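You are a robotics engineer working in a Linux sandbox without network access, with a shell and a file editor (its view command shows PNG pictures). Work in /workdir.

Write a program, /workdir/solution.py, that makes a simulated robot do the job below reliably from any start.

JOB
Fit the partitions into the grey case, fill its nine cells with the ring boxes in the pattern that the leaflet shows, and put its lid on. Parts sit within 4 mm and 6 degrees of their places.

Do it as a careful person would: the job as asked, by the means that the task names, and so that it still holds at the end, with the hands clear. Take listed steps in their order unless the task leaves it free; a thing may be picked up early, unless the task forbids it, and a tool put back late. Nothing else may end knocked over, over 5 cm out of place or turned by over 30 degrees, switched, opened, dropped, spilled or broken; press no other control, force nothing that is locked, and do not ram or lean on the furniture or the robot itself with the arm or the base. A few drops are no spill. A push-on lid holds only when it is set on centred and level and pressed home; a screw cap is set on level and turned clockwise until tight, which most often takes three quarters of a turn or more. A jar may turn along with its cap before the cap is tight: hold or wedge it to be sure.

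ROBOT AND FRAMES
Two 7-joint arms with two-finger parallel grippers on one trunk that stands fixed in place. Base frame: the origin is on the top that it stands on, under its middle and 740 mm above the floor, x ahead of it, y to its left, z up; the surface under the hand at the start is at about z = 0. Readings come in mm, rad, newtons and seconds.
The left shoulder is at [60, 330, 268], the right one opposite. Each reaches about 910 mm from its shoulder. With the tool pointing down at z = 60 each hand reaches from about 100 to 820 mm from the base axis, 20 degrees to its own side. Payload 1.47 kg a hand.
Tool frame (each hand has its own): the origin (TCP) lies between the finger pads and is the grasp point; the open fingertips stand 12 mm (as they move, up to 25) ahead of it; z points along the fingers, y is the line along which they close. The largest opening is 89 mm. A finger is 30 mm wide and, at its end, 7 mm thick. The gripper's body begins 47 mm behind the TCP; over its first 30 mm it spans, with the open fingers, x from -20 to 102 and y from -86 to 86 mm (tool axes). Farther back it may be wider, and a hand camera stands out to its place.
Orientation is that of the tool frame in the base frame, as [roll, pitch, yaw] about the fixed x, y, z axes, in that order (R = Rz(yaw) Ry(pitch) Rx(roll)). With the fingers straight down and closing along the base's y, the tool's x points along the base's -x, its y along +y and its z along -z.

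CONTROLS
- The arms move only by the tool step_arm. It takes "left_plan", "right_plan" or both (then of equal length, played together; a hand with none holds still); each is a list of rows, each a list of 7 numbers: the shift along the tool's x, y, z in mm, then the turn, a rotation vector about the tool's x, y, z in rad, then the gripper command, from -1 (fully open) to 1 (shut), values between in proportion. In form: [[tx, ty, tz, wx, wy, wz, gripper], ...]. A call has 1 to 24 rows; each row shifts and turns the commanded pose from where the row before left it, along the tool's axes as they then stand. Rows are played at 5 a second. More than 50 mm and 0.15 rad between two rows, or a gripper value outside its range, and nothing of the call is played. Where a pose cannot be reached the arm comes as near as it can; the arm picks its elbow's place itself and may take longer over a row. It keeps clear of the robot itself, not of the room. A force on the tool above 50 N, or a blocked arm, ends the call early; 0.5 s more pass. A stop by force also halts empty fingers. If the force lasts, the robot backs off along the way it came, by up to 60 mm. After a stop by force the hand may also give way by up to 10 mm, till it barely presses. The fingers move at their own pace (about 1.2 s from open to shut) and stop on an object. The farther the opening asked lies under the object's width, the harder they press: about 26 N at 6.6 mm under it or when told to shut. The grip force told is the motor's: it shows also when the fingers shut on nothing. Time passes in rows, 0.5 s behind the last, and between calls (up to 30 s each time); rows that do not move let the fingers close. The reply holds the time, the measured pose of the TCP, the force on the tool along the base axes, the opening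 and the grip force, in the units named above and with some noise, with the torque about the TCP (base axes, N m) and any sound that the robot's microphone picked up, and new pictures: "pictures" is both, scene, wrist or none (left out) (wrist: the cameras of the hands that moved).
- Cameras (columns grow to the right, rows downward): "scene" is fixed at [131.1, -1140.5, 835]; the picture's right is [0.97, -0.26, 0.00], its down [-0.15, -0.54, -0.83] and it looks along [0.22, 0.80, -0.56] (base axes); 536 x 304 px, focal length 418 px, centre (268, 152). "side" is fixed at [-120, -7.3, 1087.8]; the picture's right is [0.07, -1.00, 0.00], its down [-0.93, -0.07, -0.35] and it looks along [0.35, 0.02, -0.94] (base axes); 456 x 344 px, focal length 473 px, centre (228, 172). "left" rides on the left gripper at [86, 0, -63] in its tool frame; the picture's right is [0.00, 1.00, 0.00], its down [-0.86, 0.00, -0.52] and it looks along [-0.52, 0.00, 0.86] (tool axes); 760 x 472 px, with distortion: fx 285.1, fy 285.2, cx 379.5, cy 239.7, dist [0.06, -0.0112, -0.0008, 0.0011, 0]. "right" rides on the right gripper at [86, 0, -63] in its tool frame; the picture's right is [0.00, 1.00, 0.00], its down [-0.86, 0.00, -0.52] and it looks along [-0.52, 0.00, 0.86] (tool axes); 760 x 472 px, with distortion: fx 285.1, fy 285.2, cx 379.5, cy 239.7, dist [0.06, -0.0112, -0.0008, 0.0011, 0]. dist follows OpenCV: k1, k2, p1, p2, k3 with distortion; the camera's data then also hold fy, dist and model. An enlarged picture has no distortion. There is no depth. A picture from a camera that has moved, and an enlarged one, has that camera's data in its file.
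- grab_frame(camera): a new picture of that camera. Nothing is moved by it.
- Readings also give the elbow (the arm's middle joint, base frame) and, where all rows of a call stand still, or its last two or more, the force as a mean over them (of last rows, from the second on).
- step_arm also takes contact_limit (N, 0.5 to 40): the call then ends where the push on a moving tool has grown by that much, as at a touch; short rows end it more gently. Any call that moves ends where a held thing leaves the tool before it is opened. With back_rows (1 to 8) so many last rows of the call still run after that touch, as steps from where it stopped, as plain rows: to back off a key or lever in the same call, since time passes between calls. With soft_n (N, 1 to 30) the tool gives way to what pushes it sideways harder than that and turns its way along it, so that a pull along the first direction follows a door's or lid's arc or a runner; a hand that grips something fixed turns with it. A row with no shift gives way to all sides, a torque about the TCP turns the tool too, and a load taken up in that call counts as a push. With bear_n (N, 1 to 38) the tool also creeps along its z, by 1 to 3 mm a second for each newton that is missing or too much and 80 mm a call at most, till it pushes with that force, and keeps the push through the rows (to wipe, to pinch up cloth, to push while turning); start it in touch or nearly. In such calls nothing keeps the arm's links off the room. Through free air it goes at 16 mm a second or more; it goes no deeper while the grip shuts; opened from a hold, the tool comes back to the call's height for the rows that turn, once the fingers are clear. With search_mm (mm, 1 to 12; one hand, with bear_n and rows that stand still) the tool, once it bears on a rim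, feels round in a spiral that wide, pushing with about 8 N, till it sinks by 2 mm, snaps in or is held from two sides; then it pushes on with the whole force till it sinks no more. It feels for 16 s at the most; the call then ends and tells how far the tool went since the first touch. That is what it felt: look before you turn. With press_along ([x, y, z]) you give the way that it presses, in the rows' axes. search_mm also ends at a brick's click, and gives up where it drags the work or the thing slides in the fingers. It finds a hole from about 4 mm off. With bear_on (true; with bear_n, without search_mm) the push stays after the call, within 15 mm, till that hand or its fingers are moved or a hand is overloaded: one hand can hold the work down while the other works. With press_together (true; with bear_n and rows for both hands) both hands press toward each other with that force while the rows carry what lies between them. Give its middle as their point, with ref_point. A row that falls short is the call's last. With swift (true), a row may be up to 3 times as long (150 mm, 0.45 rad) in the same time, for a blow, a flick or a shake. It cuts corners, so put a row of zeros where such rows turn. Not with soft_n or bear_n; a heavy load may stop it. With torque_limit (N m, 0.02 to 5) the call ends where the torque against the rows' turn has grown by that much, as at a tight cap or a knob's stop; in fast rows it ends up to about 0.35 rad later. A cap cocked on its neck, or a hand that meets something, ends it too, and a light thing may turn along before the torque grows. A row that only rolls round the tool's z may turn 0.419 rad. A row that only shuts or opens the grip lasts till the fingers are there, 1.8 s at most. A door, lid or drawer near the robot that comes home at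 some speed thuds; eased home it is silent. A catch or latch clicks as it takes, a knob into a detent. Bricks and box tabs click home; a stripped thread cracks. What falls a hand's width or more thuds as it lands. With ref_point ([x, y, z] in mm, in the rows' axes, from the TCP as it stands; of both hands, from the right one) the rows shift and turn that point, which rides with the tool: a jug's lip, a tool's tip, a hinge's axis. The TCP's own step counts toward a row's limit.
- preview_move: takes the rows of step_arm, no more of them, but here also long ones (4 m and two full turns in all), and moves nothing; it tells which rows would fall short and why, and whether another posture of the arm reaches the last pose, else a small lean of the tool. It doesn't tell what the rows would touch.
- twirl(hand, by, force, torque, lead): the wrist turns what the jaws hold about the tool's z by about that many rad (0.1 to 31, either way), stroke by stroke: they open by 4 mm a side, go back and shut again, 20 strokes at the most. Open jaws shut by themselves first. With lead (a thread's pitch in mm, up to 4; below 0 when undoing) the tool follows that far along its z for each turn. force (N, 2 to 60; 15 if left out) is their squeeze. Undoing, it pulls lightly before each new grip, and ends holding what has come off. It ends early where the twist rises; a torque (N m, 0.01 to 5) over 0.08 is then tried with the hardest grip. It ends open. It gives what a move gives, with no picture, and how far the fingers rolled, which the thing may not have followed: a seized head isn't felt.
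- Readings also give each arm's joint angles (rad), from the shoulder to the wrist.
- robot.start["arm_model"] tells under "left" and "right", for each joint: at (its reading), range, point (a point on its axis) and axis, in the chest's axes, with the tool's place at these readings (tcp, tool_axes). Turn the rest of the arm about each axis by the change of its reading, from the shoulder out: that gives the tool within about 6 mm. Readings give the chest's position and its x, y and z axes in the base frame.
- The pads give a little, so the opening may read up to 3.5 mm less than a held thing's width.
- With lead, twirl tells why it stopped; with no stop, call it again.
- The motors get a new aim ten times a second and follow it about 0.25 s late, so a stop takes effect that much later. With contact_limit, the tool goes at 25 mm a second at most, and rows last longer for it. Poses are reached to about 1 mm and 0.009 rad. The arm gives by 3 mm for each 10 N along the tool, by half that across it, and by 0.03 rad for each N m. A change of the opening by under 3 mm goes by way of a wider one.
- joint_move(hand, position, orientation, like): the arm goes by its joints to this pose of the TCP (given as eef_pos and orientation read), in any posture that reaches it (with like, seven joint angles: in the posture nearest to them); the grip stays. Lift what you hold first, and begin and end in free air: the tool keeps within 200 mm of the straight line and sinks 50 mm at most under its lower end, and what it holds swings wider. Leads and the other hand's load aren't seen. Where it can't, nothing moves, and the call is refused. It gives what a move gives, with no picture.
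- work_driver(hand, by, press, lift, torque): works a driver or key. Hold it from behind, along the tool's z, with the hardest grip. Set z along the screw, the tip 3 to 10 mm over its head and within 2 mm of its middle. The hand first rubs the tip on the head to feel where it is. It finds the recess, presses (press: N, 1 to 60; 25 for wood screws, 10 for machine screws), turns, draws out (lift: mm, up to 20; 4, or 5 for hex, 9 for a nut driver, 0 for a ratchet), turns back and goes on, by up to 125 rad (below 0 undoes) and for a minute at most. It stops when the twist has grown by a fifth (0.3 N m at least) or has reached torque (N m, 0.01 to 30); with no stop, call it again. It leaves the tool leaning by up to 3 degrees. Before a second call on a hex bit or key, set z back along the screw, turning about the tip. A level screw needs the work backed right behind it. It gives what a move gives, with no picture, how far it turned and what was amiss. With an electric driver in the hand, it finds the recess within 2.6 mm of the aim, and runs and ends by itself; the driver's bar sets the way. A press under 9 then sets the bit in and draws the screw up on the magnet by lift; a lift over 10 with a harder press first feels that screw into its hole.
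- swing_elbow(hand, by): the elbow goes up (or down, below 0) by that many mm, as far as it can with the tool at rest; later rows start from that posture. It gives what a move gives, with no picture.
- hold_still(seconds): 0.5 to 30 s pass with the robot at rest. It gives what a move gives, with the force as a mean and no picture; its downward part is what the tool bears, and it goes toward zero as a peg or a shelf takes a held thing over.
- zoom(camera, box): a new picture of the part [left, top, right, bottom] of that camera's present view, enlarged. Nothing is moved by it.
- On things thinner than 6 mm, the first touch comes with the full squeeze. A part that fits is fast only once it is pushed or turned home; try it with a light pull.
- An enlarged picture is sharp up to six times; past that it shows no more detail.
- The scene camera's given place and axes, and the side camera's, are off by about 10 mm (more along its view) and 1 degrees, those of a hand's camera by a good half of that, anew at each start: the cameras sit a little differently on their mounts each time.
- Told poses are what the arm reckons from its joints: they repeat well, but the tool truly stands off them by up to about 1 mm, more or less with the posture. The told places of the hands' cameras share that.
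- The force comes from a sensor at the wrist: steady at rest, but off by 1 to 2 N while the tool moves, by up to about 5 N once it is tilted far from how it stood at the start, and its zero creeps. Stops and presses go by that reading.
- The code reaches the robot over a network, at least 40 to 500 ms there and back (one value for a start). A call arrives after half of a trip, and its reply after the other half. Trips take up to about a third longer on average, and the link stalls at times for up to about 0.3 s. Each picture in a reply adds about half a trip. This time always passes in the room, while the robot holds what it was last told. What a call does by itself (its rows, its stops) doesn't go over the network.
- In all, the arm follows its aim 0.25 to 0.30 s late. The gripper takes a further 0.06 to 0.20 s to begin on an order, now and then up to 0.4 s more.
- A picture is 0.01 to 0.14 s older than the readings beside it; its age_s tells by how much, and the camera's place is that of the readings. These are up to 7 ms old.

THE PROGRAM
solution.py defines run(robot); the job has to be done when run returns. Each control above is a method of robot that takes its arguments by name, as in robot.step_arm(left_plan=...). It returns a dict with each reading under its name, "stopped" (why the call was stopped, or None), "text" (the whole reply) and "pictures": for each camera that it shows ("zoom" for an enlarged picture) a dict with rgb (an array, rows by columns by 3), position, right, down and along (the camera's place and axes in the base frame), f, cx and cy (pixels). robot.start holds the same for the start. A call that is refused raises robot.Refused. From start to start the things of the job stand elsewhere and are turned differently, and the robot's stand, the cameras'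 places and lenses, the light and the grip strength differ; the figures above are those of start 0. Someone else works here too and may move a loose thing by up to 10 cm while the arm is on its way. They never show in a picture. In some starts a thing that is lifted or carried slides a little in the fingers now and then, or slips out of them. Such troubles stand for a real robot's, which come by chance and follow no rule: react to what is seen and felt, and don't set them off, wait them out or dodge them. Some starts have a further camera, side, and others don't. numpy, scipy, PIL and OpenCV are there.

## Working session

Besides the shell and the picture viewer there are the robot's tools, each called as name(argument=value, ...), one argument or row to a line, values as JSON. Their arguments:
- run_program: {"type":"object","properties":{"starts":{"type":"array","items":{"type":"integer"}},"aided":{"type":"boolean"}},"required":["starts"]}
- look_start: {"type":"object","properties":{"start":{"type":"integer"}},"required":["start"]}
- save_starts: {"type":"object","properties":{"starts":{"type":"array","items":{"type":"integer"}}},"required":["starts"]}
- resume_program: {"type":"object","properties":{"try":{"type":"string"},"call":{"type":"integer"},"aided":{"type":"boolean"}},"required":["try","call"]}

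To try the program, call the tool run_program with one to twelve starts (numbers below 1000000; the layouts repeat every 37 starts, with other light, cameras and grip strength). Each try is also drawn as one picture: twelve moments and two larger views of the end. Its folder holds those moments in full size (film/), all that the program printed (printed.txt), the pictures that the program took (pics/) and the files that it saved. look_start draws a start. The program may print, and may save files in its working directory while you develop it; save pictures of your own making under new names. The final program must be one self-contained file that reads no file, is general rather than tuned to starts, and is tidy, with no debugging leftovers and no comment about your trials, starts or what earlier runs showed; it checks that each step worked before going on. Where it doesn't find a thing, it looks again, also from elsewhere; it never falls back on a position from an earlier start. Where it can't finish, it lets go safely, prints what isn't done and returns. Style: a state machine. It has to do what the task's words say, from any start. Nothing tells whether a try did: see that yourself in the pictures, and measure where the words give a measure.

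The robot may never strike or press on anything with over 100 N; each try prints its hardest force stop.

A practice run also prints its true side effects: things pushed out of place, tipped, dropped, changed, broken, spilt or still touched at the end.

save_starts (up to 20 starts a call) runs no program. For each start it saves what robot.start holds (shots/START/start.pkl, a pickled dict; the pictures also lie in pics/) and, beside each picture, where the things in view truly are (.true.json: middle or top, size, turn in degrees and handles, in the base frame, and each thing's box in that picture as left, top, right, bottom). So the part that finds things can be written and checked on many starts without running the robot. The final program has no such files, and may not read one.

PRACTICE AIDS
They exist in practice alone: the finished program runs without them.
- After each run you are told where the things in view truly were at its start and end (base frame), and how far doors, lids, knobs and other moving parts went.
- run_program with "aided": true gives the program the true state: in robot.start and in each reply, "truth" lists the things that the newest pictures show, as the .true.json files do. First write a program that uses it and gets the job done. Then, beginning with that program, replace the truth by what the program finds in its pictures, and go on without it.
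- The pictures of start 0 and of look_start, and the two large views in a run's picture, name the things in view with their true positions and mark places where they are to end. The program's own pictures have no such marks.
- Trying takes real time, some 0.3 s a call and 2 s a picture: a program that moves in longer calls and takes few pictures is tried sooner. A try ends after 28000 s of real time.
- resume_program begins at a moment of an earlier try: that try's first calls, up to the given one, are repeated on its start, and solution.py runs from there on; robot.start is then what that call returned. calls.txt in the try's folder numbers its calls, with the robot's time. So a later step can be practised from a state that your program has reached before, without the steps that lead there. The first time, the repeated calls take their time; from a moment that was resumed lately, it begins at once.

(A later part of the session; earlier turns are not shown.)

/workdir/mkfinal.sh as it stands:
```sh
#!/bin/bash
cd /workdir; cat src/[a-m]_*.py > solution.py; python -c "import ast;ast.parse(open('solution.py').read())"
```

```bash
cd /workdir && cat src/m_job.py
```

```text
# ---------------------------------------------------------------- the job

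CLEARANCE = 9.0
BARRED = 12  # a pick that the robot's guard forbids counts as so many failures
IN_HOLDER = np.array([1.2, 1.2, 1.2, 0.003, 0.003, 0.006])


class Job:
    """The state machine. Each state is a method that gives the next one; after a Trouble, recover takes over."""

    def __init__(self, robot):
        readings = dict(robot.start)
        self.robot = robot
        self.arms = [Arm(robot, name, readings) for name in ("right", "left")]  # the one in use comes first
        self.table = Table()
        self.survey = None
        self.room_views = []
        self.sighting = None  # a view, and the place in it of what may be a fallen part
        self.seat, self.transfer = None, None
        self.held = None  # the pose of the part in the hand, in the tool frame
        self.shunned = []
        self.troubles = 0

    def run(self):
        state = self.find_case
        while state is not None:
            try:
                state = state()
            except Exception as trouble:
                print(f"{state.__name__}: {trouble}")
                self.troubles += 1
                state = self.recover if self.troubles < 40 else self.finish
                if self.troubles > 43:
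                    break
        left = [str(seat) for seat in self.table.seats if seat.part is None]
        print("Not done: " + "; ".join(left) if left else "The case is packed and its lid is on.")

    # ------------------------------------------------------------ what the states use

    @property
    def arm(self):
        return self.arms[0]

    def use(self, arm):
        """Gets the other arm out of the way."""
        self.arms.sort(key=lambda other: other is not arm)
        self.park(self.arms[1])

    def park(self, arm):
        if np.abs(arm.joints - arm.parking).max() > 0.3:
            self.travel(arm, arm.parking)

    def travel(self, arm, joints):
        carried = self.transfer.part if len(arm.load) else None
        for retry in range(4):
            space = space_for(arm, self.arms[self.arm is arm], self.table, without=carried)
            way = space.route(arm.joints, joints, retry) or []
            try:
                for leg in [leg for a, b in zip([arm.joints] + way, way) for leg in arm.legs(a, b)]:
                    if not arm.joint_move(leg):
                        raise Trouble(f"the {arm.name} arm was stopped on its way")
                    if np.abs(arm.joints - leg).max() > 0.5:
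                        break
            except self.robot.Refused:
                continue
            if apart(arm.pose, arm.chain.tool(joints))[0] < 10:
                return
        raise NoWay(f"no way was found for the {arm.name} arm")

    def look(self, arm=None):
        arm = arm or self.arm
        return View(self.robot.grab_frame(camera=arm.name)["pictures"][arm.name], arm)

    def look_round(self, arm, point, height):
        """Views of the point from up to four sides."""
        views = []
        for yaw, aside, higher in ((0, -85, 25), (0, 85, 25), (math.pi / 2, 0, 0), (-math.pi / 2, 0, 0)):
            yaws = yaw + np.array([0, -0.35, 0.35])
            _, joints = viewpoint(arm, self.arms[self.arm is arm], self.table, point, height + higher, yaws, aside)
            if joints is not None:
                self.use(arm)
                with contextlib.suppress(NoWay):
                    self.travel(arm, joints)
                    views.append(self.look())
        return views

    def look_from_above(self, point, heights=(240, 170, 320), arms=None):
        """A view of the point by the arm that gets there more easily; None if neither does."""
        best = math.inf, None, None
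        for (rank, height), (arm, other) in itertools.product(enumerate(heights), itertools.permutations(self.arms)):
            extra = 1.5 * rank + 2 * (arm is not self.arm)
            if arm in (arms or self.calibrated) and best[0] > extra + 1:
                cost, joints = viewpoint(arm, other, self.table, point, height, ALL_ROUND)
                best = min(best, (cost + extra, arm, joints), key=lambda option: option[0])
        if best[1] is None:
            return None
        self.use(best[1])
        self.travel(*best[1:])
        return self.look()

    @property
    def calibrated(self):
        return [arm for arm in self.arms if arm.calibrated]

    def note_room(self, views):
        """Finds the walls and the leaflet; views of a calibrated camera count for more."""
        self.room_views += views
        doubt = [0 if view.arm.calibrated else 1 for view in self.room_views]
        self.table.reach = np.max([table_reach(view) - 20 * less for view, less in zip(self.room_views, doubt)], 0)
        feet = [(*find_leaflet(view, self.table.reach[0]), less) for view, less in zip(self.room_views, doubt)]
        self.table.leaflet = max(feet, key=lambda foot: foot[0] * (1 - 0.15 * foot[2]))[1]
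        for arm in self.arms:
            arm.choose_parking(self.table.walls())

    def note_parts(self, view, kinds=tuple(HALF)):
        self.survey.note(view)
        self.table.reach = np.maximum(self.table.reach, table_reach(view))
        found = parts_in(view, self.table, view.eye, min(520, 1.5 * view.eye[2]), kinds)
        self.table.note(found)
        return found

    def note_case(self, view, blocks=()):
        """Measures the case anew where enough of its rim shows; its holder leaves it little play."""
        tall = [block for part in self.table.parts if part.kind == "box" for block in part.blocks]
        fit = Fit([view], case_edges, view.arm.case, IN_HOLDER, (6, 3, 2), tall + list(blocks))
        if fit.quality(25) > 0.6:
            self.table.set_case(levelled(fit.pose @ pose(UP * CASE_RIM), 0))
        return fit.quality(25) > 0.6

    def measure(self, view, part):
        """The pose of a part that should stand where it was last seen, or None."""
        if part.kind == "box" and tilt_of(part.pose) > 0.15:
            place = fit_held_box(view, part.colour, part.pose, (2, 2, 2, 0.03, 0.03, 0.03))
            if place is not None:
                place[:3, 3] = place_on_level(view, place, max(part.pose[2, 3], np.abs(place[2, :3]) @ part.half))
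        elif part.kind == "box":
            found = [box for box in find_boxes(view, Sheet(part.pose[:3, 3] * (1, 1, 0), 35, 1.5), part.pose[2, 3])
                     if box.colour == part.colour and apart(box.pose, part.pose)[0] < 25]
            if not found:
                return None
            place = resting(view, found[0].pose, part.half, part.half[2] + CASE_FLOOR * self.table.in_case(part.pose[:3, 3]))
        elif part.kind == "lid":
            place = fit_lid(view, part.pose, (5, 5, 5, 0.03, 0.03, 0.03))
            place = None if place is None else resting(view, place, part.half, part.half[2])
        else:
            place = fit_partition(view, part.kind, part.pose, (4, 3, 0, 0, 0, 0.02))
        return None if place is None else turned_like(place, part.pose)

    def measure_held(self, view):
        """The pose of the part in the hand: it can have slid along the pads and turned between them."""
        part, expected = self.transfer.part, view.tool @ self.held
        closing = np.abs(view.tool[:3, 1] @ expected[:3, :3]) > 0.7
        loose = np.r_[np.where(closing, 1.0, 4.0), np.where(closing, 0.06, 0.012)]
        if part.kind == "box":
            return fit_held_box(view, part.colour, expected, loose)
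        if part.kind == "lid":
            return fit_lid(view, expected, loose)
        return fit_partition(view, part.kind, expected, (4, 1, 0, 0, 0, 0.015))

    def plan(self, parts, goal):
        """The best transfer of one of the parts, or None."""
        best = None
        for part in parts:
            best = direct_transfer(self.arms, self.table, part, goal, self.shunned, best.cost if best else math.inf) or best
        for part in parts:
            if best is None and part.kind in NOTCH and tilt_of(part.pose) > 0.4:
                best = handed_transfer(self.arms, self.table, part, goal, self.shunned)
            if best is None and part.kind == "box" and self.table.astray(part):
                spots = self.survey.free_spots(goal[:3, 3])[self.seat.tries % 3:]
                for box in [part] + self.table.packed_round(part):
                    best = best or aside_transfer(self.arms, self.table, box, spots, self.shunned)
        return best

    @property
    def gripping(self):
        return abs(self.arm.width - self.transfer.grasp.width + 0.5) < min(4.0, 0.6 * self.transfer.grasp.width)

    def check_grip(self):
        if not self.gripping:
            raise Trouble(f"the {self.transfer.part} is not between the fingers")

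    def lose(self, part):
        self.survey.suspect(part.pose[:3, 3])
        self.table.forget(part)
        for seat in self.table.seats:
            seat.searches *= not seat.takes(part)

    def take_hold(self):
        self.held = self.transfer.grasp.squared(inverse(self.arm.pose) @ self.transfer.part.pose)
        self.arm.load = moved_balls(self.held, block_balls(self.transfer.part.half))

    def goal(self):
        """Where the part in the hand is to go, by the newest measure of the case."""
        return turned_like(self.table.case @ self.seat.local, self.transfer.goal)

    def tool_for(self, place):
        return place @ inverse(self.held)

    def lower(self, *places, limit):
        """Takes the held part through the poses and on till it is felt to stand; tells how high above the last it is."""
        self.arm.glide(*map(self.tool_for, places), self.tool_for(raised(places[-1], -12)), step=4, contact_limit=limit)
        self.check_grip()
        return (self.arm.pose @ self.held)[2, 3] - places[-1][2, 3]

    def let_go(self):
        arm, transfer = self.arm, self.transfer
        if self.held is not None:
            transfer.part.pose = arm.pose @ self.held
        self.held, arm.load = None, arm.load[:0]
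        arm.grip(transfer.grasp.release)
        arm.glide(raised(arm.aim, 60), step=15)

    def in_place(self, seat, place):
        off = inverse(self.table.case @ seat.local) @ turned_like(place, self.table.case @ seat.local)
        slack = 1 + 0.08 * min(seat.tries, 4)
        height, tilt = {"box": (3.0, 0.07), "lid": (3.0, 0.03)}.get(seat.kind, (5.5, 0.065))
        return (np.linalg.norm(off[:2, 3]) < 2.7 * slack and abs(off[2, 3]) < height * slack
                and abs(yaw_of(off)) < 0.075 * slack and tilt_of(off) < tilt * slack)

    # ------------------------------------------------------------ states: getting to know the table

    def find_case(self):
        views = [View(self.robot.start["pictures"][arm.name], arm) for arm in self.arms]
        self.note_room(views)
        fit = find_case(views, least=45)
        for x, y in ((330, 0), (330, 300), (330, -250), (330, 520), (520, 150), (150, 150)):
            if fit is None:
                view = self.look_from_above(np.array([x, y, 0.0]), (360, 420), self.arms)
                if view is not None:
                    self.note_room([view])
                    fit = find_case([view])
        if fit is None:
            print("The case was not found.")
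            return self.finish
        self.table.set_case(fit.start)
        self.survey = Survey(self.table)
        return self.calibrate

    def calibrate(self):
        """Each camera looks at the case from several sides to learn how it truly sits on its hand."""
        for arm in [arm for arm in self.arms if not arm.calibrated]:
            views = self.look_round(arm, self.table.case[:3, 3] + UP * CASE_RIM, 235)
            fits = [fit for fit in (find_case([view]) for view in views) if fit is not None]
            if len(fits) >= 3 - (self.troubles > 2):
                joint = calibrate(fits)
                arm.calibrated = joint.quality(150) > 0.7
                if arm.calibrated:
                    arm.case = joint.pose
                    self.table.set_case(joint.pose)
                    self.note_room(views[:2])
                    for view in views:
                        self.note_parts(view)
                else:
                    arm.mount_error = np.zeros(6)
        if not self.calibrated:
            raise Trouble("no camera got enough views of the case")
        return self.choose

    def search(self):
        self.seat.searches += 1
        view = self.look_from_above(self.survey.next_spot(self.seat))
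        if view is None:
            return self.choose
        self.note_parts(view, ("box", "lid") if self.survey.disturbed else tuple(HALF))
        if self.survey.disturbed and self.table.missing(self.seat):
            self.sighting = view, spot_fallen(view, self.table, Part(self.seat.kind, None, self.seat.colour))
            return self.choose if self.sighting[1] is None else self.examine
        return self.choose

    def examine(self):
        """Looks at a fallen part from several sides to learn how it lies."""
        view, rough = self.sighting
        view = view or self.look_from_above(rough[:3, 3])
        views = [] if view is None else [view] + self.look_round(view.arm, rough[:3, 3], 180)
        for view in views:
            self.note_parts(view, ("box",))
        known = [part for part in self.table.loose(self.seat) if part.kind == "box" and apart(part.pose, rough)[0] < 30]
        part = known[0] if known else Part(self.seat.kind, None, self.seat.colour)
        self.table.forget(part)
        if self.table.missing(self.seat):
            place = fit_fallen(views, self.table, part, rough) if len(views) > 1 else None
            part.pose, part.seen_from = part.pose if place is None else place, 0.0
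            self.table.parts += [] if part.pose is None else [part]
        return self.choose

    # ------------------------------------------------------------ states: one part

    def choose(self):
        """Plans the next part in the leaflet's order. One that has gone astray comes first, one that makes trouble waits."""
        open_seats = [seat for seat in self.table.seats if seat.part is None]
        stage = [seat for seat in open_seats if seat.kind == open_seats[0].kind and seat.tries < 10 and seat.searches < 14]
        for self.seat in sorted(stage, key=lambda seat: (not any(map(self.table.astray, self.table.loose(seat))), seat.tries // 3)):
            self.transfer, goal = None, self.table.case @ self.seat.local
            loose = self.table.loose(self.seat)
            near = [part for part in loose if apart(part.pose, goal)[0] < 28]
            if near and self.in_place(self.seat, near[0].pose):
                self.seat.part = near[0]
                return self.choose
            if self.table.missing(self.seat) and self.seat.searches < 3:
                return self.search
            for part in filter(self.table.doubtful, loose):
                self.sighting, part.seen_from = (None, part.pose), 0.0
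                return self.examine
            strays = list(filter(self.table.astray, loose))
            others = [part for part in loose if part not in strays]
            self.transfer = self.plan(near, goal) if near else self.plan(strays, goal) or self.plan(others, goal)
            if self.transfer:
                if self.seat.kind == "lid" and not self.table.in_case(self.transfer.origin[:3, 3], HALF["lid"][0]):
                    return self.inspect
                return self.pinch_up if self.transfer.onward else self.approach
            if self.seat.searches < 3:
                return self.search
        return self.search if stage else self.finish

    def inspect(self):
        """Before the lid goes on: are all nine boxes still in their places?"""
        self.use(self.transfer.arm)
        unchecked = [seat for seat in self.table.seats if seat.kind == "box"]
        for height in (170, 230):
            view = self.look_from_above(self.table.case[:3, 3] + UP * CASE_RIM, (height, 290), [self.arm]) if unchecked else None
            if view is not None:
                self.note_case(view)
                for seat in list(unchecked):
                    place = self.measure(view, seat.part)
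                    if place is not None:
                        unchecked.remove(seat)
                        seat.part.pose = place
                        seat.part = seat.part if self.in_place(seat, place) else None
        for seat in unchecked:
            self.lose(seat.part)
        return self.approach if all(seat.part for seat in self.table.seats if seat.kind != "lid") else self.choose

    def approach(self):
        """Goes over the part and makes sure of where it and its neighbours stand."""
        transfer, part = self.transfer, self.transfer.part
        self.use(transfer.arm)
        if abs(self.arm.opening - transfer.grasp.opening) > 0.5:
            self.arm.grip(transfer.grasp.opening)
        if failures(self.shunned, *transfer.attempt) < BARRED and not self.arm.may_reach(part.pose @ transfer.grasp.local):
            self.shunned += [transfer.attempt] * BARRED
            return self.choose
        self.travel(self.arm, transfer.over_part)
        view = self.look()
        place = self.measure(view, part)
        if place is None:
            self.lose(part)
        self.note_parts(view, ("box", "lid") if place is None else ("box",))
        if place is None:
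            raise Trouble(f"the {part} is not where it was")
        part.pose, part.seen_from = place, np.linalg.norm(place[:3, 3] - view.eye)
        distance, angle = apart(place, transfer.origin)
        pick, grasp = place @ transfer.grasp.local, transfer.grasp
        if distance > 10 or angle > 0.15 or finger_gap(pick, (grasp.opening, grasp.width), self.table.things(part)) < 0.5:
            raise Trouble(f"the {part} or its neighbour stands otherwise than was thought")
        return self.reach

    def reach(self):
        """Lowers the open fingers round the part, and looks whether one that stands free on the table is still there."""
        arm, part = self.arm, self.transfer.part
        pick = part.pose @ self.transfer.grasp.local
        if not arm.glide(withdrawn(pick, 40), pick, step=10, contact_limit=6):
            raise Trouble(f"the fingers did not get down to the {part}")
        if part.kind in NOTCH or self.table.in_case(part.pose[:3, 3]) or tilt_of(part.pose) > 0.15:
            return self.grasp
        view = self.look()
        place = fit_held_box(view, part.colour, part.pose, (3, 3, 0, 0, 0, 0.05)) if part.kind == "box" else self.measure(view, part)
        if place is None and self.seat.tries < 2 or place is not None and not np.allclose(apart(place, part.pose), 0, atol=(3.5, 0.1)):
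            raise Trouble(f"the {part} is no longer between the fingers")
        return self.grasp

    def grasp(self):
        arm, transfer = self.arm, self.transfer
        arm.grip(0)
        if not self.gripping and not self.table.doubtful(transfer.part):
            self.lose(transfer.part)
        self.check_grip()
        transfer.origin = transfer.part.pose
        self.take_hold()
        lifted = arm.glide(raised(arm.aim, 62), step=10, contact_limit=15)
        self.check_grip()
        if not lifted:
            raise Trouble(f"the {transfer.part} did not come up freely")
        return self.carry

    def carry(self):
        self.travel(self.arm, self.transfer.over_goal)
        self.check_grip()
        return self.hand_over if self.transfer.onward else self.set_aside if self.transfer.aside else self.line_up

    def line_up(self):
        """Holds the part just over its place and measures both in one picture, till they are in line."""
        part = self.transfer.part
        height = {"box": 43, "lid": 25}.get(part.kind, CASE_RIM - CASE_FLOOR) + CLEARANCE
        for _ in range(3):
            hover = self.tool_for(raised(self.goal(), height))
            if not self.arm.glide(hover, step=10, contact_limit=6):
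                raise Trouble(f"the {part} could not be brought over its place")
            view = self.look()
            place = self.measure_held(view)
            if place is not None:
                self.held = inverse(view.tool) @ place
            part.pose = view.tool @ self.held
            if part.kind != "lid":
                self.note_case(view, part.blocks)
            if np.allclose(apart(self.tool_for(raised(self.goal(), height)), hover), 0, atol=(5, 0.06)):
                break
        return {"box": self.set_box, "lid": self.set_lid}.get(part.kind, self.set_partition)

    def set_partition(self):
        """One end goes in first, well clear of its wall, and feels for that wall; then the other end clears its own."""
        half, goal, rim = self.transfer.part.half, self.goal(), CASE_RIM - CASE_FLOOR

        def entry(end, along, height, slope):
            return goal @ pose((end * along, 0, height - half[2]), rot((0, end * slope / half[0], 0))) @ pose(UP * half[2])

        def crowding(end):
            joints = self.arm.chain.follow(self.arm.joints, self.tool_for(entry(end, 0, rim, 5)))
            return math.inf if joints is None else space_for(*self.arms, self.table).crowding(joints[None])[0]

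        end = sorted((1, -1), key=crowding)[self.seat.tries % 2]
        way_in = entry(end, -2.5, rim + CLEARANCE, 5), entry(end, -2.5, rim + 2, 5)
        if not self.arm.glide(*map(self.tool_for, way_in), step=3, contact_limit=4):
            return self.try_again
        if self.arm.glide(self.tool_for(entry(end, 8, rim + 2, 5)), step=0.6, contact_limit=3.5):
            return self.try_again
        along = end * (inverse(goal) @ self.arm.pose @ self.held @ pose(-UP * half[2]))[0, 3] - 0.7
        gap = self.lower(entry(end, along, rim + 2, 5), entry(end, along, rim - 6, 0), entry(end, along, 0, 0), limit=8)
        return self.release if gap < rim - 6 else self.try_again

    def set_box(self):
        return self.release if self.lower(raised(self.goal(), 30), self.goal(), limit=5) < 6 else self.try_again

    def set_lid(self):
        return self.release if self.lower(raised(self.goal(), 18), self.goal(), limit=16) < 3 else self.try_again

    def try_again(self):
        """The part stopped short of its place: up again, still held, for a new look."""
        self.seat.tries += 1
        if self.seat.tries % 4 == 0:
            raise Trouble(f"the {self.transfer.part} does not go into its place")
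        self.arm.glide(raised(self.arm.aim, 20), step=10)
        return self.line_up

    def release(self):
        self.let_go()
        return self.verify

    def verify(self):
        """Looks whether the part sits in its place; if not, it is taken up again from where it is."""
        part, goal = self.transfer.part, self.goal()
        part.pose = goal
        if part.kind in ("long", "short"):
            aside = (self.table.case[:3, 3] - goal[:3, 3]) * (1, 1, 0)
            self.arm.glide(shifted(self.arm.aim, 60 * aside / np.linalg.norm(aside)), step=20)
        view = self.look()
        if part.kind != "lid":
            self.note_case(view)
        place = self.measure(view, part) if part.kind in ("box", "lid") else fit_seated_partition(view, part.kind, self.goal())
        if place is None:
            self.lose(part)
            raise Trouble(f"the {part} is not to be seen in its place")
        part.pose = place
        if not self.in_place(self.seat, place):
            raise Trouble(f"the {part} does not sit right")
        self.seat.part = part
        return self.choose

    # ------------------------------------------------------------ states: a box that is toppled or in the way, a partition that lies flat

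    def set_aside(self):
        """Lets the box down, a toppled one onto one edge; where it has settled is then looked at anew."""
        self.seat.tries += 1
        if self.lower(raised(self.transfer.goal, 25), self.transfer.goal, limit=4) > 10:
            raise Trouble(f"something is in the way of the {self.transfer.part}")
        self.let_go()
        self.lose(self.transfer.part)
        return self.choose

    def pinch_up(self):
        """Feels down beside both long edges to what the partition lies on."""
        arm, transfer = self.transfer.arm, self.transfer
        self.use(arm)
        arm.grip(transfer.grasp.opening)
        self.travel(arm, transfer.over_part)
        pick = transfer.part.pose @ transfer.grasp.local
        if arm.glide(raised(pick, 40), raised(pick, 22), step=10, contact_limit=5):
            arm.glide(raised(pick, -6), step=1.5, contact_limit=3)
        if arm.pose[2, 3] > pick[2, 3] + 2.5:
            raise Trouble(f"the fingers did not get down beside the {transfer.part}")
        return self.grasp

    def hand_over(self):
        (giver, taker), part, onward = self.arms, self.transfer.part, self.transfer.onward
        part.pose = giver.pose @ self.held
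        taker.grip(30)
        self.travel(taker, onward.over_part)
        place = fit_partition(self.look(taker), part.kind, part.pose, (0, 5, 0, 0, 0, 0.06))
        part.pose = part.pose if place is None else place
        pick = part.pose @ onward.grasp.local
        if taker.glide(raised(pick, 40), pick, step=10, contact_limit=6):
            taker.grip(0)
        if not 1.2 < taker.width < 8:
            taker.grip(30)
            taker.glide(raised(taker.aim, HOVER), step=15)
            self.park(taker)
            raise Trouble(f"the {taker.name} hand did not get hold of the {part}")
        giver.grip(40)
        giver.load = giver.load[:0]
        onward.origin, onward.over_part = onward.goal, onward.over_goal
        self.arms.reverse()
        self.transfer = onward
        self.take_hold()
        giver.glide(giver.aim @ pose((0, 0, -60)), step=15)
        self.park(giver)
        self.check_grip()
        return self.carry

    # ------------------------------------------------------------ states: trouble, and the end

    def recover(self):
        """Frees the hand: a part that is still held goes back to where it was taken from, a lost one is looked for."""
        if not self.calibrated:
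            return self.calibrate if self.survey else self.find_case
        arm, transfer = self.arm, self.transfer
        if transfer is not None:
            self.seat.tries += 1
            self.shunned.append(transfer.attempt)
        if self.held is not None and arm.width < 0.4 * transfer.grasp.width:
            for point in line_points(transfer.origin[:3, 3], arm.pose[:3, 3], 80):
                self.survey.suspect(point)
            transfer.part.pose = transfer.origin
            self.lose(transfer.part)
            self.held, arm.load = None, arm.load[:0]
        if self.held is not None:
            self.put_back()
        elif arm.pose[2, 3] < 100:
            if transfer is not None and arm.opening < transfer.grasp.width:
                arm.grip(transfer.grasp.opening)
            arm.glide(raised(arm.aim, 125 - arm.pose[2, 3]), step=15)
        return self.choose

    def put_back(self):
        arm, transfer = self.arm, self.transfer
        if np.linalg.norm((arm.pose @ self.held - transfer.origin)[:2, 3]) > 15:
            arm.glide(raised(arm.aim, max(5, 115 - arm.pose[2, 3])), step=10)
            self.travel(arm, transfer.over_part)
        self.lower(raised(transfer.origin, min(40, (arm.pose @ self.held - transfer.origin)[2, 3])), transfer.origin, limit=5)
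        self.let_go()

    def finish(self):
        if self.held is not None:
            if self.troubles > 41:
                self.lower(levelled(self.arm.pose @ self.held, self.transfer.part.half[2]), limit=5)
                self.let_go()
            else:
                self.put_back()
        for arm in self.arms:
            self.park(arm)
        return None


def run(robot):
    Job(robot).run()
```

```bash
cd /workdir && ./mkfinal.sh && wc solution.py && cat tail.py && cat rep.sh && cat t_stat.py
```

```text
  2272  14124 115590 solution.py


# ================================================================ DEV TAIL
import pickle, time, traceback
np.set_printoptions(precision=1, suppress=True, linewidth=200)
LOG = []
STOP_AFTER = 99


class Spy:
    def __init__(self, robot):
        self.robot, self.start, self.Refused = robot, robot.start, robot.Refused
        self.truth, self.t, self.calls, self.pics = robot.start.get("truth"), 0.0, 0, 0
        self.job = self.seen = None
        if "left" not in (robot.start.get("pictures") or {}) or "right" not in robot.start["pictures"]:
            self.start = dict(robot.start, pictures={h: robot.grab_frame(camera=h)["pictures"][h] for h in ("left", "right")})
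            LOG.extend([None, None])

    def __getattr__(self, name):
        def call(**kw):
            try:
                r = getattr(self.robot, name)(**kw)
            except self.Refused as e:
                self.calls += 1
                print(f"    #{self.calls} REFUSED {name} {kw.get('hand')} {np.array(kw.get('position', []))} {str(e)[:300]}")
                raise
            self.calls += 1
            self.t = r.get("t", self.t)
            if r.get("truth") and name == "grab_frame":
                self.truth = r["truth"]
                if self.job and self.job.now == "inspect":
                    self.seen = self.truth
            if name in ("joint_move", "step_arm") and self.job and self.job.table.case is not None:
                h = kw.get("hand") or ("left" if "left_plan" in kw else "right")
                arm = next(a for a in self.job.arms if a.name == h)
                q = np.array(r[h + "_joint angles"])
                links, tool = all_balls(arm.chain, q, hull_balls(arm.width))
                wall = block_gap(np.concatenate([links[:, 6:], tool], 1), self.job.table.walls())[0]
                stand = block_gap(links[:, 6:], self.job.table.leaflet_blocks())[0]
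                dev = np.linalg.norm((links - arm_balls(arm.chain, kw["like"])[0])[0, :, :3], axis=1).max() if name == "joint_move" else 0
                if wall < 26 or stand < 18 or dev > 20:
                    print(f"    #{self.calls} CLOSE {name} {h} wall {wall:.0f} leaflet {stand:.0f} deviation {dev:.0f} q {np.array2string(q, precision=2)}")
            if "leant" in r.get("text", "") or "sound" in r.get("text", "").lower() or "thud" in r.get("text", ""):
                print(f"    #{self.calls} NOTE", [l for l in r["text"].split(chr(10)) if "leant" in l or "sound" in l.lower() or "thud" in l])
            if name == "preview_move" and "no clear" in r["text"]:
                print(f"    #{self.calls} NOTE preview", r["text"][:200])
            if name == "step_arm" and "out of reach" in r.get("text", ""):
                print(f"    #{self.calls} NOTE", [l for l in r["text"].split(chr(10)) if "out of reach" in l])
            if r.get("stopped"):
                h = kw.get("hand") or ("left" if "left_plan" in kw else "right")
                print(f"    #{self.calls} stopped {name}: {r['stopped']} pos {np.array(r[h + '_eef_pos'])} F {np.array(r[h + '_contact_force'])} w {r[h + '_grip_width']}")
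            return r
        return call


def true_of(spy, part, place):
    name = {"box": f"{part.colour} ring box", "lid": "window lid"}.get(part.kind, f"{part.kind} partition")
    c = [x for x in spy.truth or [] if x["name"].startswith(name)]
    if not c or place is None:
        return "no truth" if place is not None else "NONE"
    x = min(c, key=lambda x: np.linalg.norm(np.array(x["centre"]) - place[:3, 3]))
    d = place[:3, 3] - np.array(x["centre"]) + UP * 10 * (part.kind == "lid")
    return f"err {d} yaw {math.degrees(wrap(yaw_of(place) - math.radians(x['yaw']), math.pi)):.1f}"


def show(p):
    return "None" if p is None else f"{p[:3, 3]} yaw {math.degrees(yaw_of(p)):.1f} tilt {math.degrees(tilt_of(p)):.1f}"


class DevJob(Job):
    def look(self, arm=None):
        view = super().look(arm)
        arm = view.arm
        self.robot.pics += 1
        LOG.append(dict(arm=arm.name, tool=view.tool, width=view.width, mount=arm.mount, mount_error=arm.mount_error.copy(),
                        known=[(p.kind, p.colour, p.pose) for p in self.table.parts], leaflet=self.table.leaflet, fence=self.table.fence,
                        seat=self.seat and (self.seat.kind, self.seat.colour), gains=arm.gains, truth=self.robot.truth, state=self.now, call=self.robot.calls, held=self.held, case=self.table.case,
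                        part=self.transfer and (self.transfer.part.kind, self.transfer.part.colour, self.transfer.part.pose), told=view.told,
                        focal=view.focal, centre=view.centre, dist=view.dist))
        print(f"    pic {len(LOG) - 1} call {self.robot.calls} tool {view.tool[:3, 3]}")
        return view

    def measure(self, view, part, *a):
        place = super().measure(view, part, *a)
        print(f"    measure {part}: {show(place)} {true_of(self.robot, part, place)}")
        return place

    def measure_held(self, view):
        place = super().measure_held(view)
        moved = None if place is None else (inverse(view.tool @ self.held) @ place)
        print(f"    held: {show(place)} {true_of(self.robot, self.transfer.part, place)} vs expected {show(moved)}")
        return place

    def note_case(self, view, *a):
        before = self.table.case
        ok = super().note_case(view, *a)
        c = [x for x in self.robot.truth or [] if x["name"] == "trade case"]
        print(f"    case ok {ok} moved {self.table.case[:2, 3] - before[:2, 3]} {math.degrees(yaw_of(self.table.case) - yaw_of(before)):.2f}",
              f"err {self.table.case[:2, 3] - c[0]['centre'][:2]} {math.degrees(wrap(yaw_of(self.table.case) - math.radians(c[0]['yaw'] + 90), math.pi)):.2f}" if c else "")
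        return ok

    def note_parts(self, view, *a):
        seen = super().note_parts(view, *a)
        bad = [f"{p} {p.pose[:3, 3]} {true_of(self.robot, p, p.pose)}" for p in seen]
        print(f"    saw {len(seen)}, known {len(self.table.parts)}" + ("\n      " + "\n      ".join(bad) if self.now in ("calibrate", "search") and bad else ""))
        return seen

    def lower(self, *a, **k):
        gap = super().lower(*a, **k)
        print(f"    lowered: gap {gap:.1f} F {self.arm.reading('contact_force')} T {self.arm.reading('wrist_torque') * 100}")
        return gap

    def in_place(self, seat, place):
        ok = super().in_place(seat, place)
        print(f"    in_place {ok}: {show(inverse(self.table.case @ seat.local) @ turned_like(place, self.table.case @ seat.local))}")
        return ok


def logged(name):
    plain = getattr(Job, name)

    @functools.wraps(plain)
    def state(self):
        self.now, t0 = name, time.process_time()
        print(f"[{self.robot.t:.0f}s #{self.robot.calls}] {name}")
        if name == "choose" and sum(seat.part is not None for seat in self.table.seats) >= STOP_AFTER:
            return None
        try:
            return plain(self)
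        except Exception as e:
            if not isinstance(e, (Trouble, self.robot.Refused)):
                print("CRASH", traceback.format_exc())
            raise
        finally:
            if name == "choose" and self.transfer:
                t = self.transfer
                print(f"    -> {self.seat}: {t.arm.name} cost {t.cost:.1f} from {show(t.part.pose)} grasp {t.grasp.local[:3, 3]} w {t.grasp.width} open {t.grasp.opening} tilt {180 - math.degrees(tilt_of(t.grasp.local)):.0f}")
            if name == "choose" and self.transfer and self.transfer.onward:
                t = self.transfer.onward
                print(f"       onward {t.arm.name} meeting {show(self.transfer.goal)} grasp {t.grasp.local[:3, 3]} tilt {180 - math.degrees(tilt_of(t.grasp.local)):.0f}")
            if name == "choose" and self.transfer and self.transfer.aside:
                t = self.transfer
                print(f"       aside {show(t.goal)} tool tilt at pick {180 - math.degrees(tilt_of(t.part.pose @ t.grasp.local)):.0f} at drop {180 - math.degrees(tilt_of(t.goal @ t.grasp.local)):.0f}")
            if name == "examine":
                print("    sighting", show(self.sighting[1]))
            if name == "examine":
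                p = self.table.parts[-1]
                print(f"    last part {p} {show(p.pose)} {true_of(self.robot, p, p.pose)}", [(x["centre"], x["tilt"]) for x in self.robot.truth or [] if x["name"].startswith(str(p))])
            if name in ("find_case", "calibrate"):
                print(f"    case {show(self.table.case)} leaflet {show(self.table.leaflet)} reach {self.table.reach}", [(a.name, a.calibrated, a.mount_error * (1, 1, 1, 57, 57, 57)) for a in self.arms])
            if time.process_time() - t0 > 3:
                print(f"    cpu {time.process_time() - t0:.1f}")
    return state


for _name in ("find_case calibrate search choose inspect approach reach grasp carry line_up set_partition set_box set_lid "
              "try_again release verify recover finish examine pinch_up hand_over set_aside").split():
    setattr(DevJob, _name, logged(_name))


def run(robot):
    import contextlib, io, re
    spy, buf = Spy(robot), io.StringIO()
    with contextlib.redirect_stdout(buf):
        try:
            spy.job = DevJob(spy)
            spy.job.run()
        except Exception:
            print(traceback.format_exc())
        worst = ""
        if spy.seen:
            case = spy.job.table.case
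            parts = [x for x in spy.seen if "partition" in x["name"]]
            if len(parts) == 4:
                mid = np.mean([x["centre"][:2] for x in parts], 0)
                offs = [min((np.linalg.norm(np.array(x["centre"][:2]) - mid - s.local[:2, 3]) for x in spy.seen if f"{s.colour} ring box" in x["name"]), default=99) for s in spy.job.table.seats if s.kind == "box"]
                worst = f"box offs {np.array(offs)}"
        print(f"END t {spy.t:.0f} calls {spy.calls} pics {spy.pics} cpu {time.process_time():.0f} {worst}")
    open("log.txt", "w").write(buf.getvalue())
    print("\n".join(l[:150] for l in buf.getvalue().split("\n") if re.match("[a-zA-Z]", l))[-700:])
    pickle.dump(LOG, open("log2.pkl", "wb"))
#!/bin/bash
# summary of runs
for d in "$@"; do echo "== $d"; f=$d/log.txt; [ -f $f ] || f=$d/printed.txt; grep -nE "^[a-zA-Z_]|REFUSED|CLOSE|NOTE|left the tool|NONE|blocked|in_place False|try_again" $f | cut -c1-200; done
import re,sys,glob,numpy as np
np.set_printoptions(precision=2,suppress=True,linewidth=200)
num=lambda s:[float(x) for x in s.split()]
jumps=[];place=[];held=[];merr=[]
for d in sys.argv[1:]:
    t=open(d+'/log.txt').read()
    errs=[]
    for blk in t.split('\n[')[1:]:
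        st=blk.split('\n')[0].split('] ')[-1]
        for m in re.finditer(r'case ok True moved \[(.*?)\] \S+ err \[(.*?)\] (\S+)',blk):
            errs.append((num(m[2]),st,re.findall(r'pic (\d+)',blk)[:1]))
        if st=='verify':
            m=re.search(r'measure (\w+) ring box.*err \[(.*?)\] yaw.*\n.*in_place \w+: \[(.*?)\]',blk); c=re.search(r'case ok .* err \[(.*?)\]',blk)
            if m and c: place.append(num(m[3])[:2]); merr.append(np.subtract(num(m[2])[:2],num(c[1])))
    E=np.array([e[0] for e in errs]); med=np.median(E,0)
    for e in errs:
        j=np.linalg.norm(e[0]-med); jumps.append(j)
        if j>2: print(d,e[1],e[2],e[0],'median',med)
print('case jumps',np.percentile(jumps,[50,90,97,99,100]),len(jumps))
P=np.linalg.norm(place,axis=1); print('verify off',np.percentile(P,[50,90,97,99,100]),len(P),np.std(place,0))
M=np.linalg.norm(merr,axis=1); print('verify rel. error',np.percentile(M,[50,90,97,99,100]))
```

run_program(
  starts=[26,27,28,29,30,31],
  aided=false,
)

```text
start 26: the program ran to its end; ended at 506 s after 255 calls; force stops 0; side effects: none; picture: runs/041_start26/film.png
truly, at the start (base frame, mm): long partition middle [229.0, -315.0, 17.0], turned -90.0 degrees; short partition middle [297.0, -315.0, 17.0], turned -90.0 degrees; long partition middle [263.0, -315.0, 17.0], turned -90.0 degrees; short partition middle [331.0, -315.0, 17.0], turned -90.0 degrees; red ring box middle [470.0, 104.0, 20.0], turned -97.0 degrees; green ring box middle [310.0, 130.0, 20.0], turned 98.0 degrees; blue ring box middle [170.0, -146.0, 20.0], turned -48.0 degrees; cream ring box middle [213.0, 305.0, 20.0], turned -173.0 degrees; yellow ring box middle [109.0, 132.0, 20.0], turned -73.0 degrees; cream ring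 box middle [516.0, 328.0, 20.0], turned 58.0 degrees; blue ring box middle [388.0, 250.0, 20.0], turned 3.0 degrees; green ring box middle [248.0, 202.0, 20.0], turned 174.0 degrees; red ring box middle [191.0, 67.0, 20.0], turned 122.0 degrees; window lid middle [525.0, -377.0, 24.0], turned -170.0 degrees; case leaflet middle [627.0, 22.0, 133.0], turned -89.0 degrees; trade case middle [365.0, -60.0, 13.0], turned -90.0 degrees
truly, at the end (base frame, mm): long partition middle [336.0, -59.0, 14.0], turned -90.0 degrees; short partition middle [364.0, -25.0, 14.0], turned 0.0 degrees; long partition middle [393.0, -59.0, 14.0], turned -90.0 degrees; short partition middle [364.0, -93.0, 14.0], turned 0.0 degrees; red ring box middle [423.0, -127.0, 23.0], turned -90.0 degrees; green ring box middle [422.0, -60.0, 23.0], turned 90.0 degrees; blue ring box middle [310.0, -128.0, 23.0], turned -91.0 degrees; cream ring box middle [367.0, -126.0, 23.0], turned 90.0 degrees; yellow ring box middle [366.0, -58.0, 23.0], turned -90.0 degrees; cream ring box middle [366.0, 10.0, 23.0], turned 90.0 degrees; blue ring box middle [423.0, 8.0, 23.0], turned -90.0 degrees; green ring box middle [310.0, -60.0, 23.0], turned 90.0 degrees; red ring box middle [309.0, 9.0, 23.0], turned 90.0 degrees; window lid middle [366.0, -58.0, 41.0], turned -90.0 degrees
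The case is packed and its lid is on.

start 27: the program ran to its end; ended at 482 s after 266 calls; force stops 0; side effects: none; picture: runs/041_start27/film.png
truly, at the start (base frame, mm): long partition middle [229.0, -315.0, 17.0], turned -90.0 degrees; short partition middle [297.0, -315.0, 17.0], turned -90.0 degrees; long partition middle [263.0, -315.0, 17.0], turned -90.0 degrees; short partition middle [331.0, -315.0, 17.0], turned -90.0 degrees; red ring box middle [520.0, 288.0, 20.0], turned 43.0 degrees; green ring box middle [393.0, 127.0, 20.0], turned 14.0 degrees; blue ring box middle [489.0, 11.0, 20.0], turned 96.0 degrees; cream ring box middle [279.0, 334.0, 20.0], turned 44.0 degrees; yellow ring box middle [157.0, -78.0, 20.0], turned 136.0 degrees; cream ring box middle [445.0, 261.0, 20.0], turned 79.0 degrees; blue ring box middle [369.0, 198.0, 20.0], turned 20.0 degrees; green ring box middle [270.0, 123.0, 20.0], turned 39.0 degrees; red ring box middle [219.0, 26.0, 20.0], turned 63.0 degrees; window lid middle [542.0, -382.0, 24.0], turned -168.0 degrees; trade case middle [365.0, -60.0, 13.0], turned -90.0 degrees; case leaflet middle [624.0, 20.0, 133.0], turned -90.0 degrees
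truly, at the end (base frame, mm): long partition middle [337.0, -60.0, 14.0], turned -90.0 degrees; short partition middle [365.0, -26.0, 14.0], turned 0.0 degrees; long partition middle [393.0, -60.0, 14.0], turned -90.0 degrees; short partition middle [365.0, -93.0, 14.0], turned 0.0 degrees; red ring box middle [310.0, 9.0, 23.0], turned -90.0 degrees; green ring box middle [422.0, -59.0, 23.0], turned 90.0 degrees; blue ring box middle [309.0, -127.0, 23.0], turned 90.0 degrees; cream ring box middle [366.0, -127.0, 23.0], turned -90.0 degrees; yellow ring box middle [367.0, -59.0, 23.0], turned 90.0 degrees; cream ring box middle [366.0, 10.0, 23.0], turned 90.0 degrees; blue ring box middle [422.0, 9.0, 23.0], turned -90.0 degrees; green ring box middle [310.0, -60.0, 23.0], turned 90.0 degrees; red ring box middle [422.0, -127.0, 23.0], turned 90.0 degrees; window lid middle [365.0, -59.0, 41.0], turned -90.0 degrees
carry: the long partition is not between the fingers
The case is packed and its lid is on.

start 28: the program ran to its end; ended at 565 s after 294 calls; force stops 0; side effects: none; picture: runs/041_start28/film.png
truly, at the start (base frame, mm): long partition middle [229.0, -265.0, 17.0], turned -90.0 degrees; short partition middle [297.0, -265.0, 17.0], turned -90.0 degrees; long partition middle [263.0, -265.0, 17.0], turned -90.0 degrees; short partition middle [331.0, -265.0, 17.0], turned -90.0 degrees; red ring box middle [150.0, 185.0, 20.0], turned -179.0 degrees; green ring box middle [365.0, 325.0, 20.0], turned 173.0 degrees; blue ring box middle [184.0, -21.0, 20.0], turned 24.0 degrees; cream ring box middle [455.0, 273.0, 20.0], turned 43.0 degrees; yellow ring box middle [186.0, 75.0, 20.0], turned 37.0 degrees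; cream ring box middle [556.0, 403.0, 20.0], turned -69.0 degrees; blue ring box middle [343.0, 409.0, 20.0], turned -70.0 degrees; green ring box middle [250.0, 398.0, 20.0], turned 160.0 degrees; red ring box middle [354.0, 159.0, 20.0], turned 128.0 degrees; window lid middle [519.0, -298.0, 24.0], turned -39.0 degrees; trade case middle [365.0, -10.0, 13.0], turned -90.0 degrees; case leaflet middle [617.0, 124.0, 133.0], turned -89.0 degrees
truly, at the end (base frame, mm): long partition middle [337.0, -10.0, 14.0], turned -90.0 degrees; short partition middle [365.0, 24.0, 14.0], turned 0.0 degrees; long partition middle [393.0, -10.0, 14.0], turned -90.0 degrees; short partition middle [364.0, -44.0, 14.0], turned 0.0 degrees; red ring box middle [309.0, 60.0, 23.0], turned 90.0 degrees; green ring box middle [423.0, -12.0, 23.0], turned 90.0 degrees; blue ring box middle [422.0, 56.0, 23.0], turned 90.0 degrees; cream ring box middle [367.0, -79.0, 23.0], turned 90.0 degrees; yellow ring box middle [367.0, -10.0, 23.0], turned 90.0 degrees; cream ring box middle [366.0, 58.0, 23.0], turned -90.0 degrees; blue ring box middle [310.0, -79.0, 23.0], turned -90.0 degrees; green ring box middle [310.0, -12.0, 23.0], turned 90.0 degrees; red ring box middle [423.0, -79.0, 23.0], turned 90.0 degrees; window lid middle [365.0, -10.0, 41.0], turned 90.0 degrees
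grasp: the blue ring box is not between the fingers
carry: the left arm was stopped on its way
verify: the green ring box does not sit right
reach: the fingers did not get down to the blue ring box
approach: the blue ring box is not where it was
The case is packed and its lid is on.

start 29: the program ran to its end; ended at 620 s after 330 calls; force stops 0; side effects: none; picture: runs/041_start29/film.png
truly, at the start (base frame, mm): long partition middle [179.0, -265.0, 17.0], turned -90.0 degrees; short partition middle [247.0, -265.0, 17.0], turned -90.0 degrees; long partition middle [213.0, -265.0, 17.0], turned -90.0 degrees; short partition middle [281.0, -265.0, 17.0], turned -90.0 degrees; red ring box middle [301.0, 287.0, 20.0], turned -80.0 degrees; green ring box middle [389.0, 312.0, 20.0], turned -5.0 degrees; blue ring box middle [62.0, 95.0, 20.0], turned -3.0 degrees; cream ring box middle [134.0, -53.0, 20.0], turned -53.0 degrees; yellow ring box middle [400.0, 234.0, 20.0], turned -52.0 degrees; cream ring box middle [274.0, 190.0, 20.0], turned 175.0 degrees; blue ring box middle [140.0, 448.0, 20.0], turned -170.0 degrees; green ring box middle [301.0, 454.0, 20.0], turned 19.0 degrees; red ring box middle [80.0, 190.0, 20.0], turned -45.0 degrees; window lid middle [479.0, -349.0, 24.0], turned 171.0 degrees; case leaflet middle [558.0, 10.0, 133.0], turned -91.0 degrees; trade case middle [315.0, -10.0, 13.0], turned -90.0 degrees
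truly, at the end (base frame, mm): long partition middle [287.0, -10.0, 14.0], turned -90.0 degrees; short partition middle [314.0, -44.0, 14.0], turned 0.0 degrees; long partition middle [343.0, -10.0, 14.0], turned -90.0 degrees; short partition middle [314.0, 24.0, 14.0], turned 0.0 degrees; red ring box middle [373.0, -78.0, 23.0], turned -90.0 degrees; green ring box middle [373.0, -10.0, 23.0], turned -90.0 degrees; blue ring box middle [372.0, 57.0, 23.0], turned -90.0 degrees; cream ring box middle [316.0, 58.0, 23.0], turned -90.0 degrees; yellow ring box middle [316.0, -10.0, 23.0], turned -90.0 degrees; cream ring box middle [316.0, -78.0, 23.0], turned 91.0 degrees; blue ring box middle [260.0, -80.0, 23.0], turned 90.0 degrees; green ring box middle [259.0, -12.0, 23.0], turned -90.0 degrees; red ring box middle [261.0, 57.0, 23.0], turned -90.0 degrees; window lid middle [314.0, -10.0, 41.0], turned -90.0 degrees
search: no way was found for the left arm
verify: the blue ring box does not sit right
reach: the red ring box is no longer between the fingers
approach: the red ring box is not where it was
The case is packed and its lid is on.

start 30: the program ran to its end; ended at 458 s after 259 calls; force stops 0; side effects: none; picture: runs/041_start30/film.png
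truly, at the start (base frame, mm): long partition middle [179.0, -315.0, 17.0], turned -90.0 degrees; short partition middle [247.0, -315.0, 17.0], turned -90.0 degrees; long partition middle [213.0, -315.0, 17.0], turned -90.0 degrees; short partition middle [281.0, -315.0, 17.0], turned -90.0 degrees; red ring box middle [273.0, 293.0, 20.0], turned 25.0 degrees; green ring box middle [386.0, 422.0, 20.0], turned -28.0 degrees; blue ring box middle [312.0, 189.0, 20.0], turned -108.0 degrees; cream ring box middle [231.0, 126.0, 20.0], turned -169.0 degrees; yellow ring box middle [127.0, 190.0, 20.0], turned 126.0 degrees; cream ring box middle [412.0, 152.0, 20.0], turned 161.0 degrees; blue ring box middle [133.0, -3.0, 20.0], turned -66.0 degrees; green ring box middle [78.0, -169.0, 20.0], turned -177.0 degrees; red ring box middle [174.0, 305.0, 20.0], turned -161.0 degrees; window lid middle [463.0, -345.0, 24.0], turned -149.0 degrees; case leaflet middle [571.0, 52.0, 133.0], turned -93.0 degrees; trade case middle [315.0, -60.0, 13.0], turned -90.0 degrees
truly, at the end (base frame, mm): long partition middle [287.0, -59.0, 14.0], turned 90.0 degrees; short partition middle [315.0, -93.0, 14.0], turned 0.0 degrees; long partition middle [343.0, -59.0, 14.0], turned -90.0 degrees; short partition middle [315.0, -25.0, 14.0], turned 0.0 degrees; red ring box middle [373.0, -128.0, 23.0], turned -90.0 degrees; green ring box middle [258.0, -59.0, 23.0], turned -91.0 degrees; blue ring box middle [372.0, 9.0, 23.0], turned -90.0 degrees; cream ring box middle [315.0, 8.0, 23.0], turned 90.0 degrees; yellow ring box middle [315.0, -59.0, 23.0], turned 90.0 degrees; cream ring box middle [315.0, -126.0, 23.0], turned 90.0 degrees; blue ring box middle [259.0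, -128.0, 23.0], turned -90.0 degrees; green ring box middle [372.0, -60.0, 23.0], turned -90.0 degrees; red ring box middle [258.0, 9.0, 23.0], turned -90.0 degrees; window lid middle [315.0, -58.0, 41.0], turned -90.0 degrees
carry: the right arm was stopped on its way
The case is packed and its lid is on.

start 31: the program ran to its end; ended at 507 s after 258 calls; force stops 0; side effects: none; picture: runs/041_start31/film.png
truly, at the start (base frame, mm): long partition middle [229.0, -315.0, 17.0], turned -90.0 degrees; short partition middle [297.0, -315.0, 17.0], turned -90.0 degrees; long partition middle [263.0, -315.0, 17.0], turned -90.0 degrees; short partition middle [331.0, -315.0, 17.0], turned -90.0 degrees; red ring box middle [455.0, 214.0, 20.0], turned 87.0 degrees; green ring box middle [198.0, 128.0, 20.0], turned 162.0 degrees; blue ring box middle [207.0, 265.0, 20.0], turned -63.0 degrees; cream ring box middle [107.0, -18.0, 20.0], turned -163.0 degrees; yellow ring box middle [275.0, 143.0, 20.0], turned 98.0 degrees; cream ring box middle [378.0, 135.0, 20.0], turned 22.0 degrees; blue ring box middle [548.0, 312.0, 20.0], turned 109.0 degrees; green ring box middle [217.0, -101.0, 20.0], turned -159.0 degrees; red ring box middle [384.0, 251.0, 20.0], turned -48.0 degrees; window lid middle [505.0, -326.0, 24.0], turned 163.0 degrees; case leaflet middle [612.0, 32.0, 133.0], turned -93.0 degrees; trade case middle [365.0, -60.0, 13.0], turned -90.0 degrees
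truly, at the end (base frame, mm): long partition middle [337.0, -60.0, 14.0], turned -90.0 degrees; short partition middle [364.0, -26.0, 14.0], turned 0.0 degrees; long partition middle [393.0, -60.0, 14.0], turned -90.0 degrees; short partition middle [365.0, -94.0, 14.0], turned 0.0 degrees; red ring box middle [422.0, -127.0, 23.0], turned 90.0 degrees; green ring box middle [310.0, -61.0, 23.0], turned 90.0 degrees; blue ring box middle [308.0, -129.0, 23.0], turned -90.0 degrees; cream ring box middle [365.0, -128.0, 23.0], turned -90.0 degrees; yellow ring box middle [366.0, -60.0, 23.0], turned 90.0 degrees; cream ring box middle [366.0, 8.0, 23.0], turned 90.0 degrees; blue ring box middle [422.0, 9.0, 23.0], turned 90.0 degrees; green ring box middle [422.0, -60.0, 23.0], turned -90.0 degrees; red ring box middle [309.0, 8.0, 23.0], turned -90.0 degrees; window lid middle [364.0, -61.0, 41.0], turned -90.0 degrees
reach: the red ring box is no longer between the fingers
approach: the red ring box is not where it was
The case is packed and its lid is on.
```

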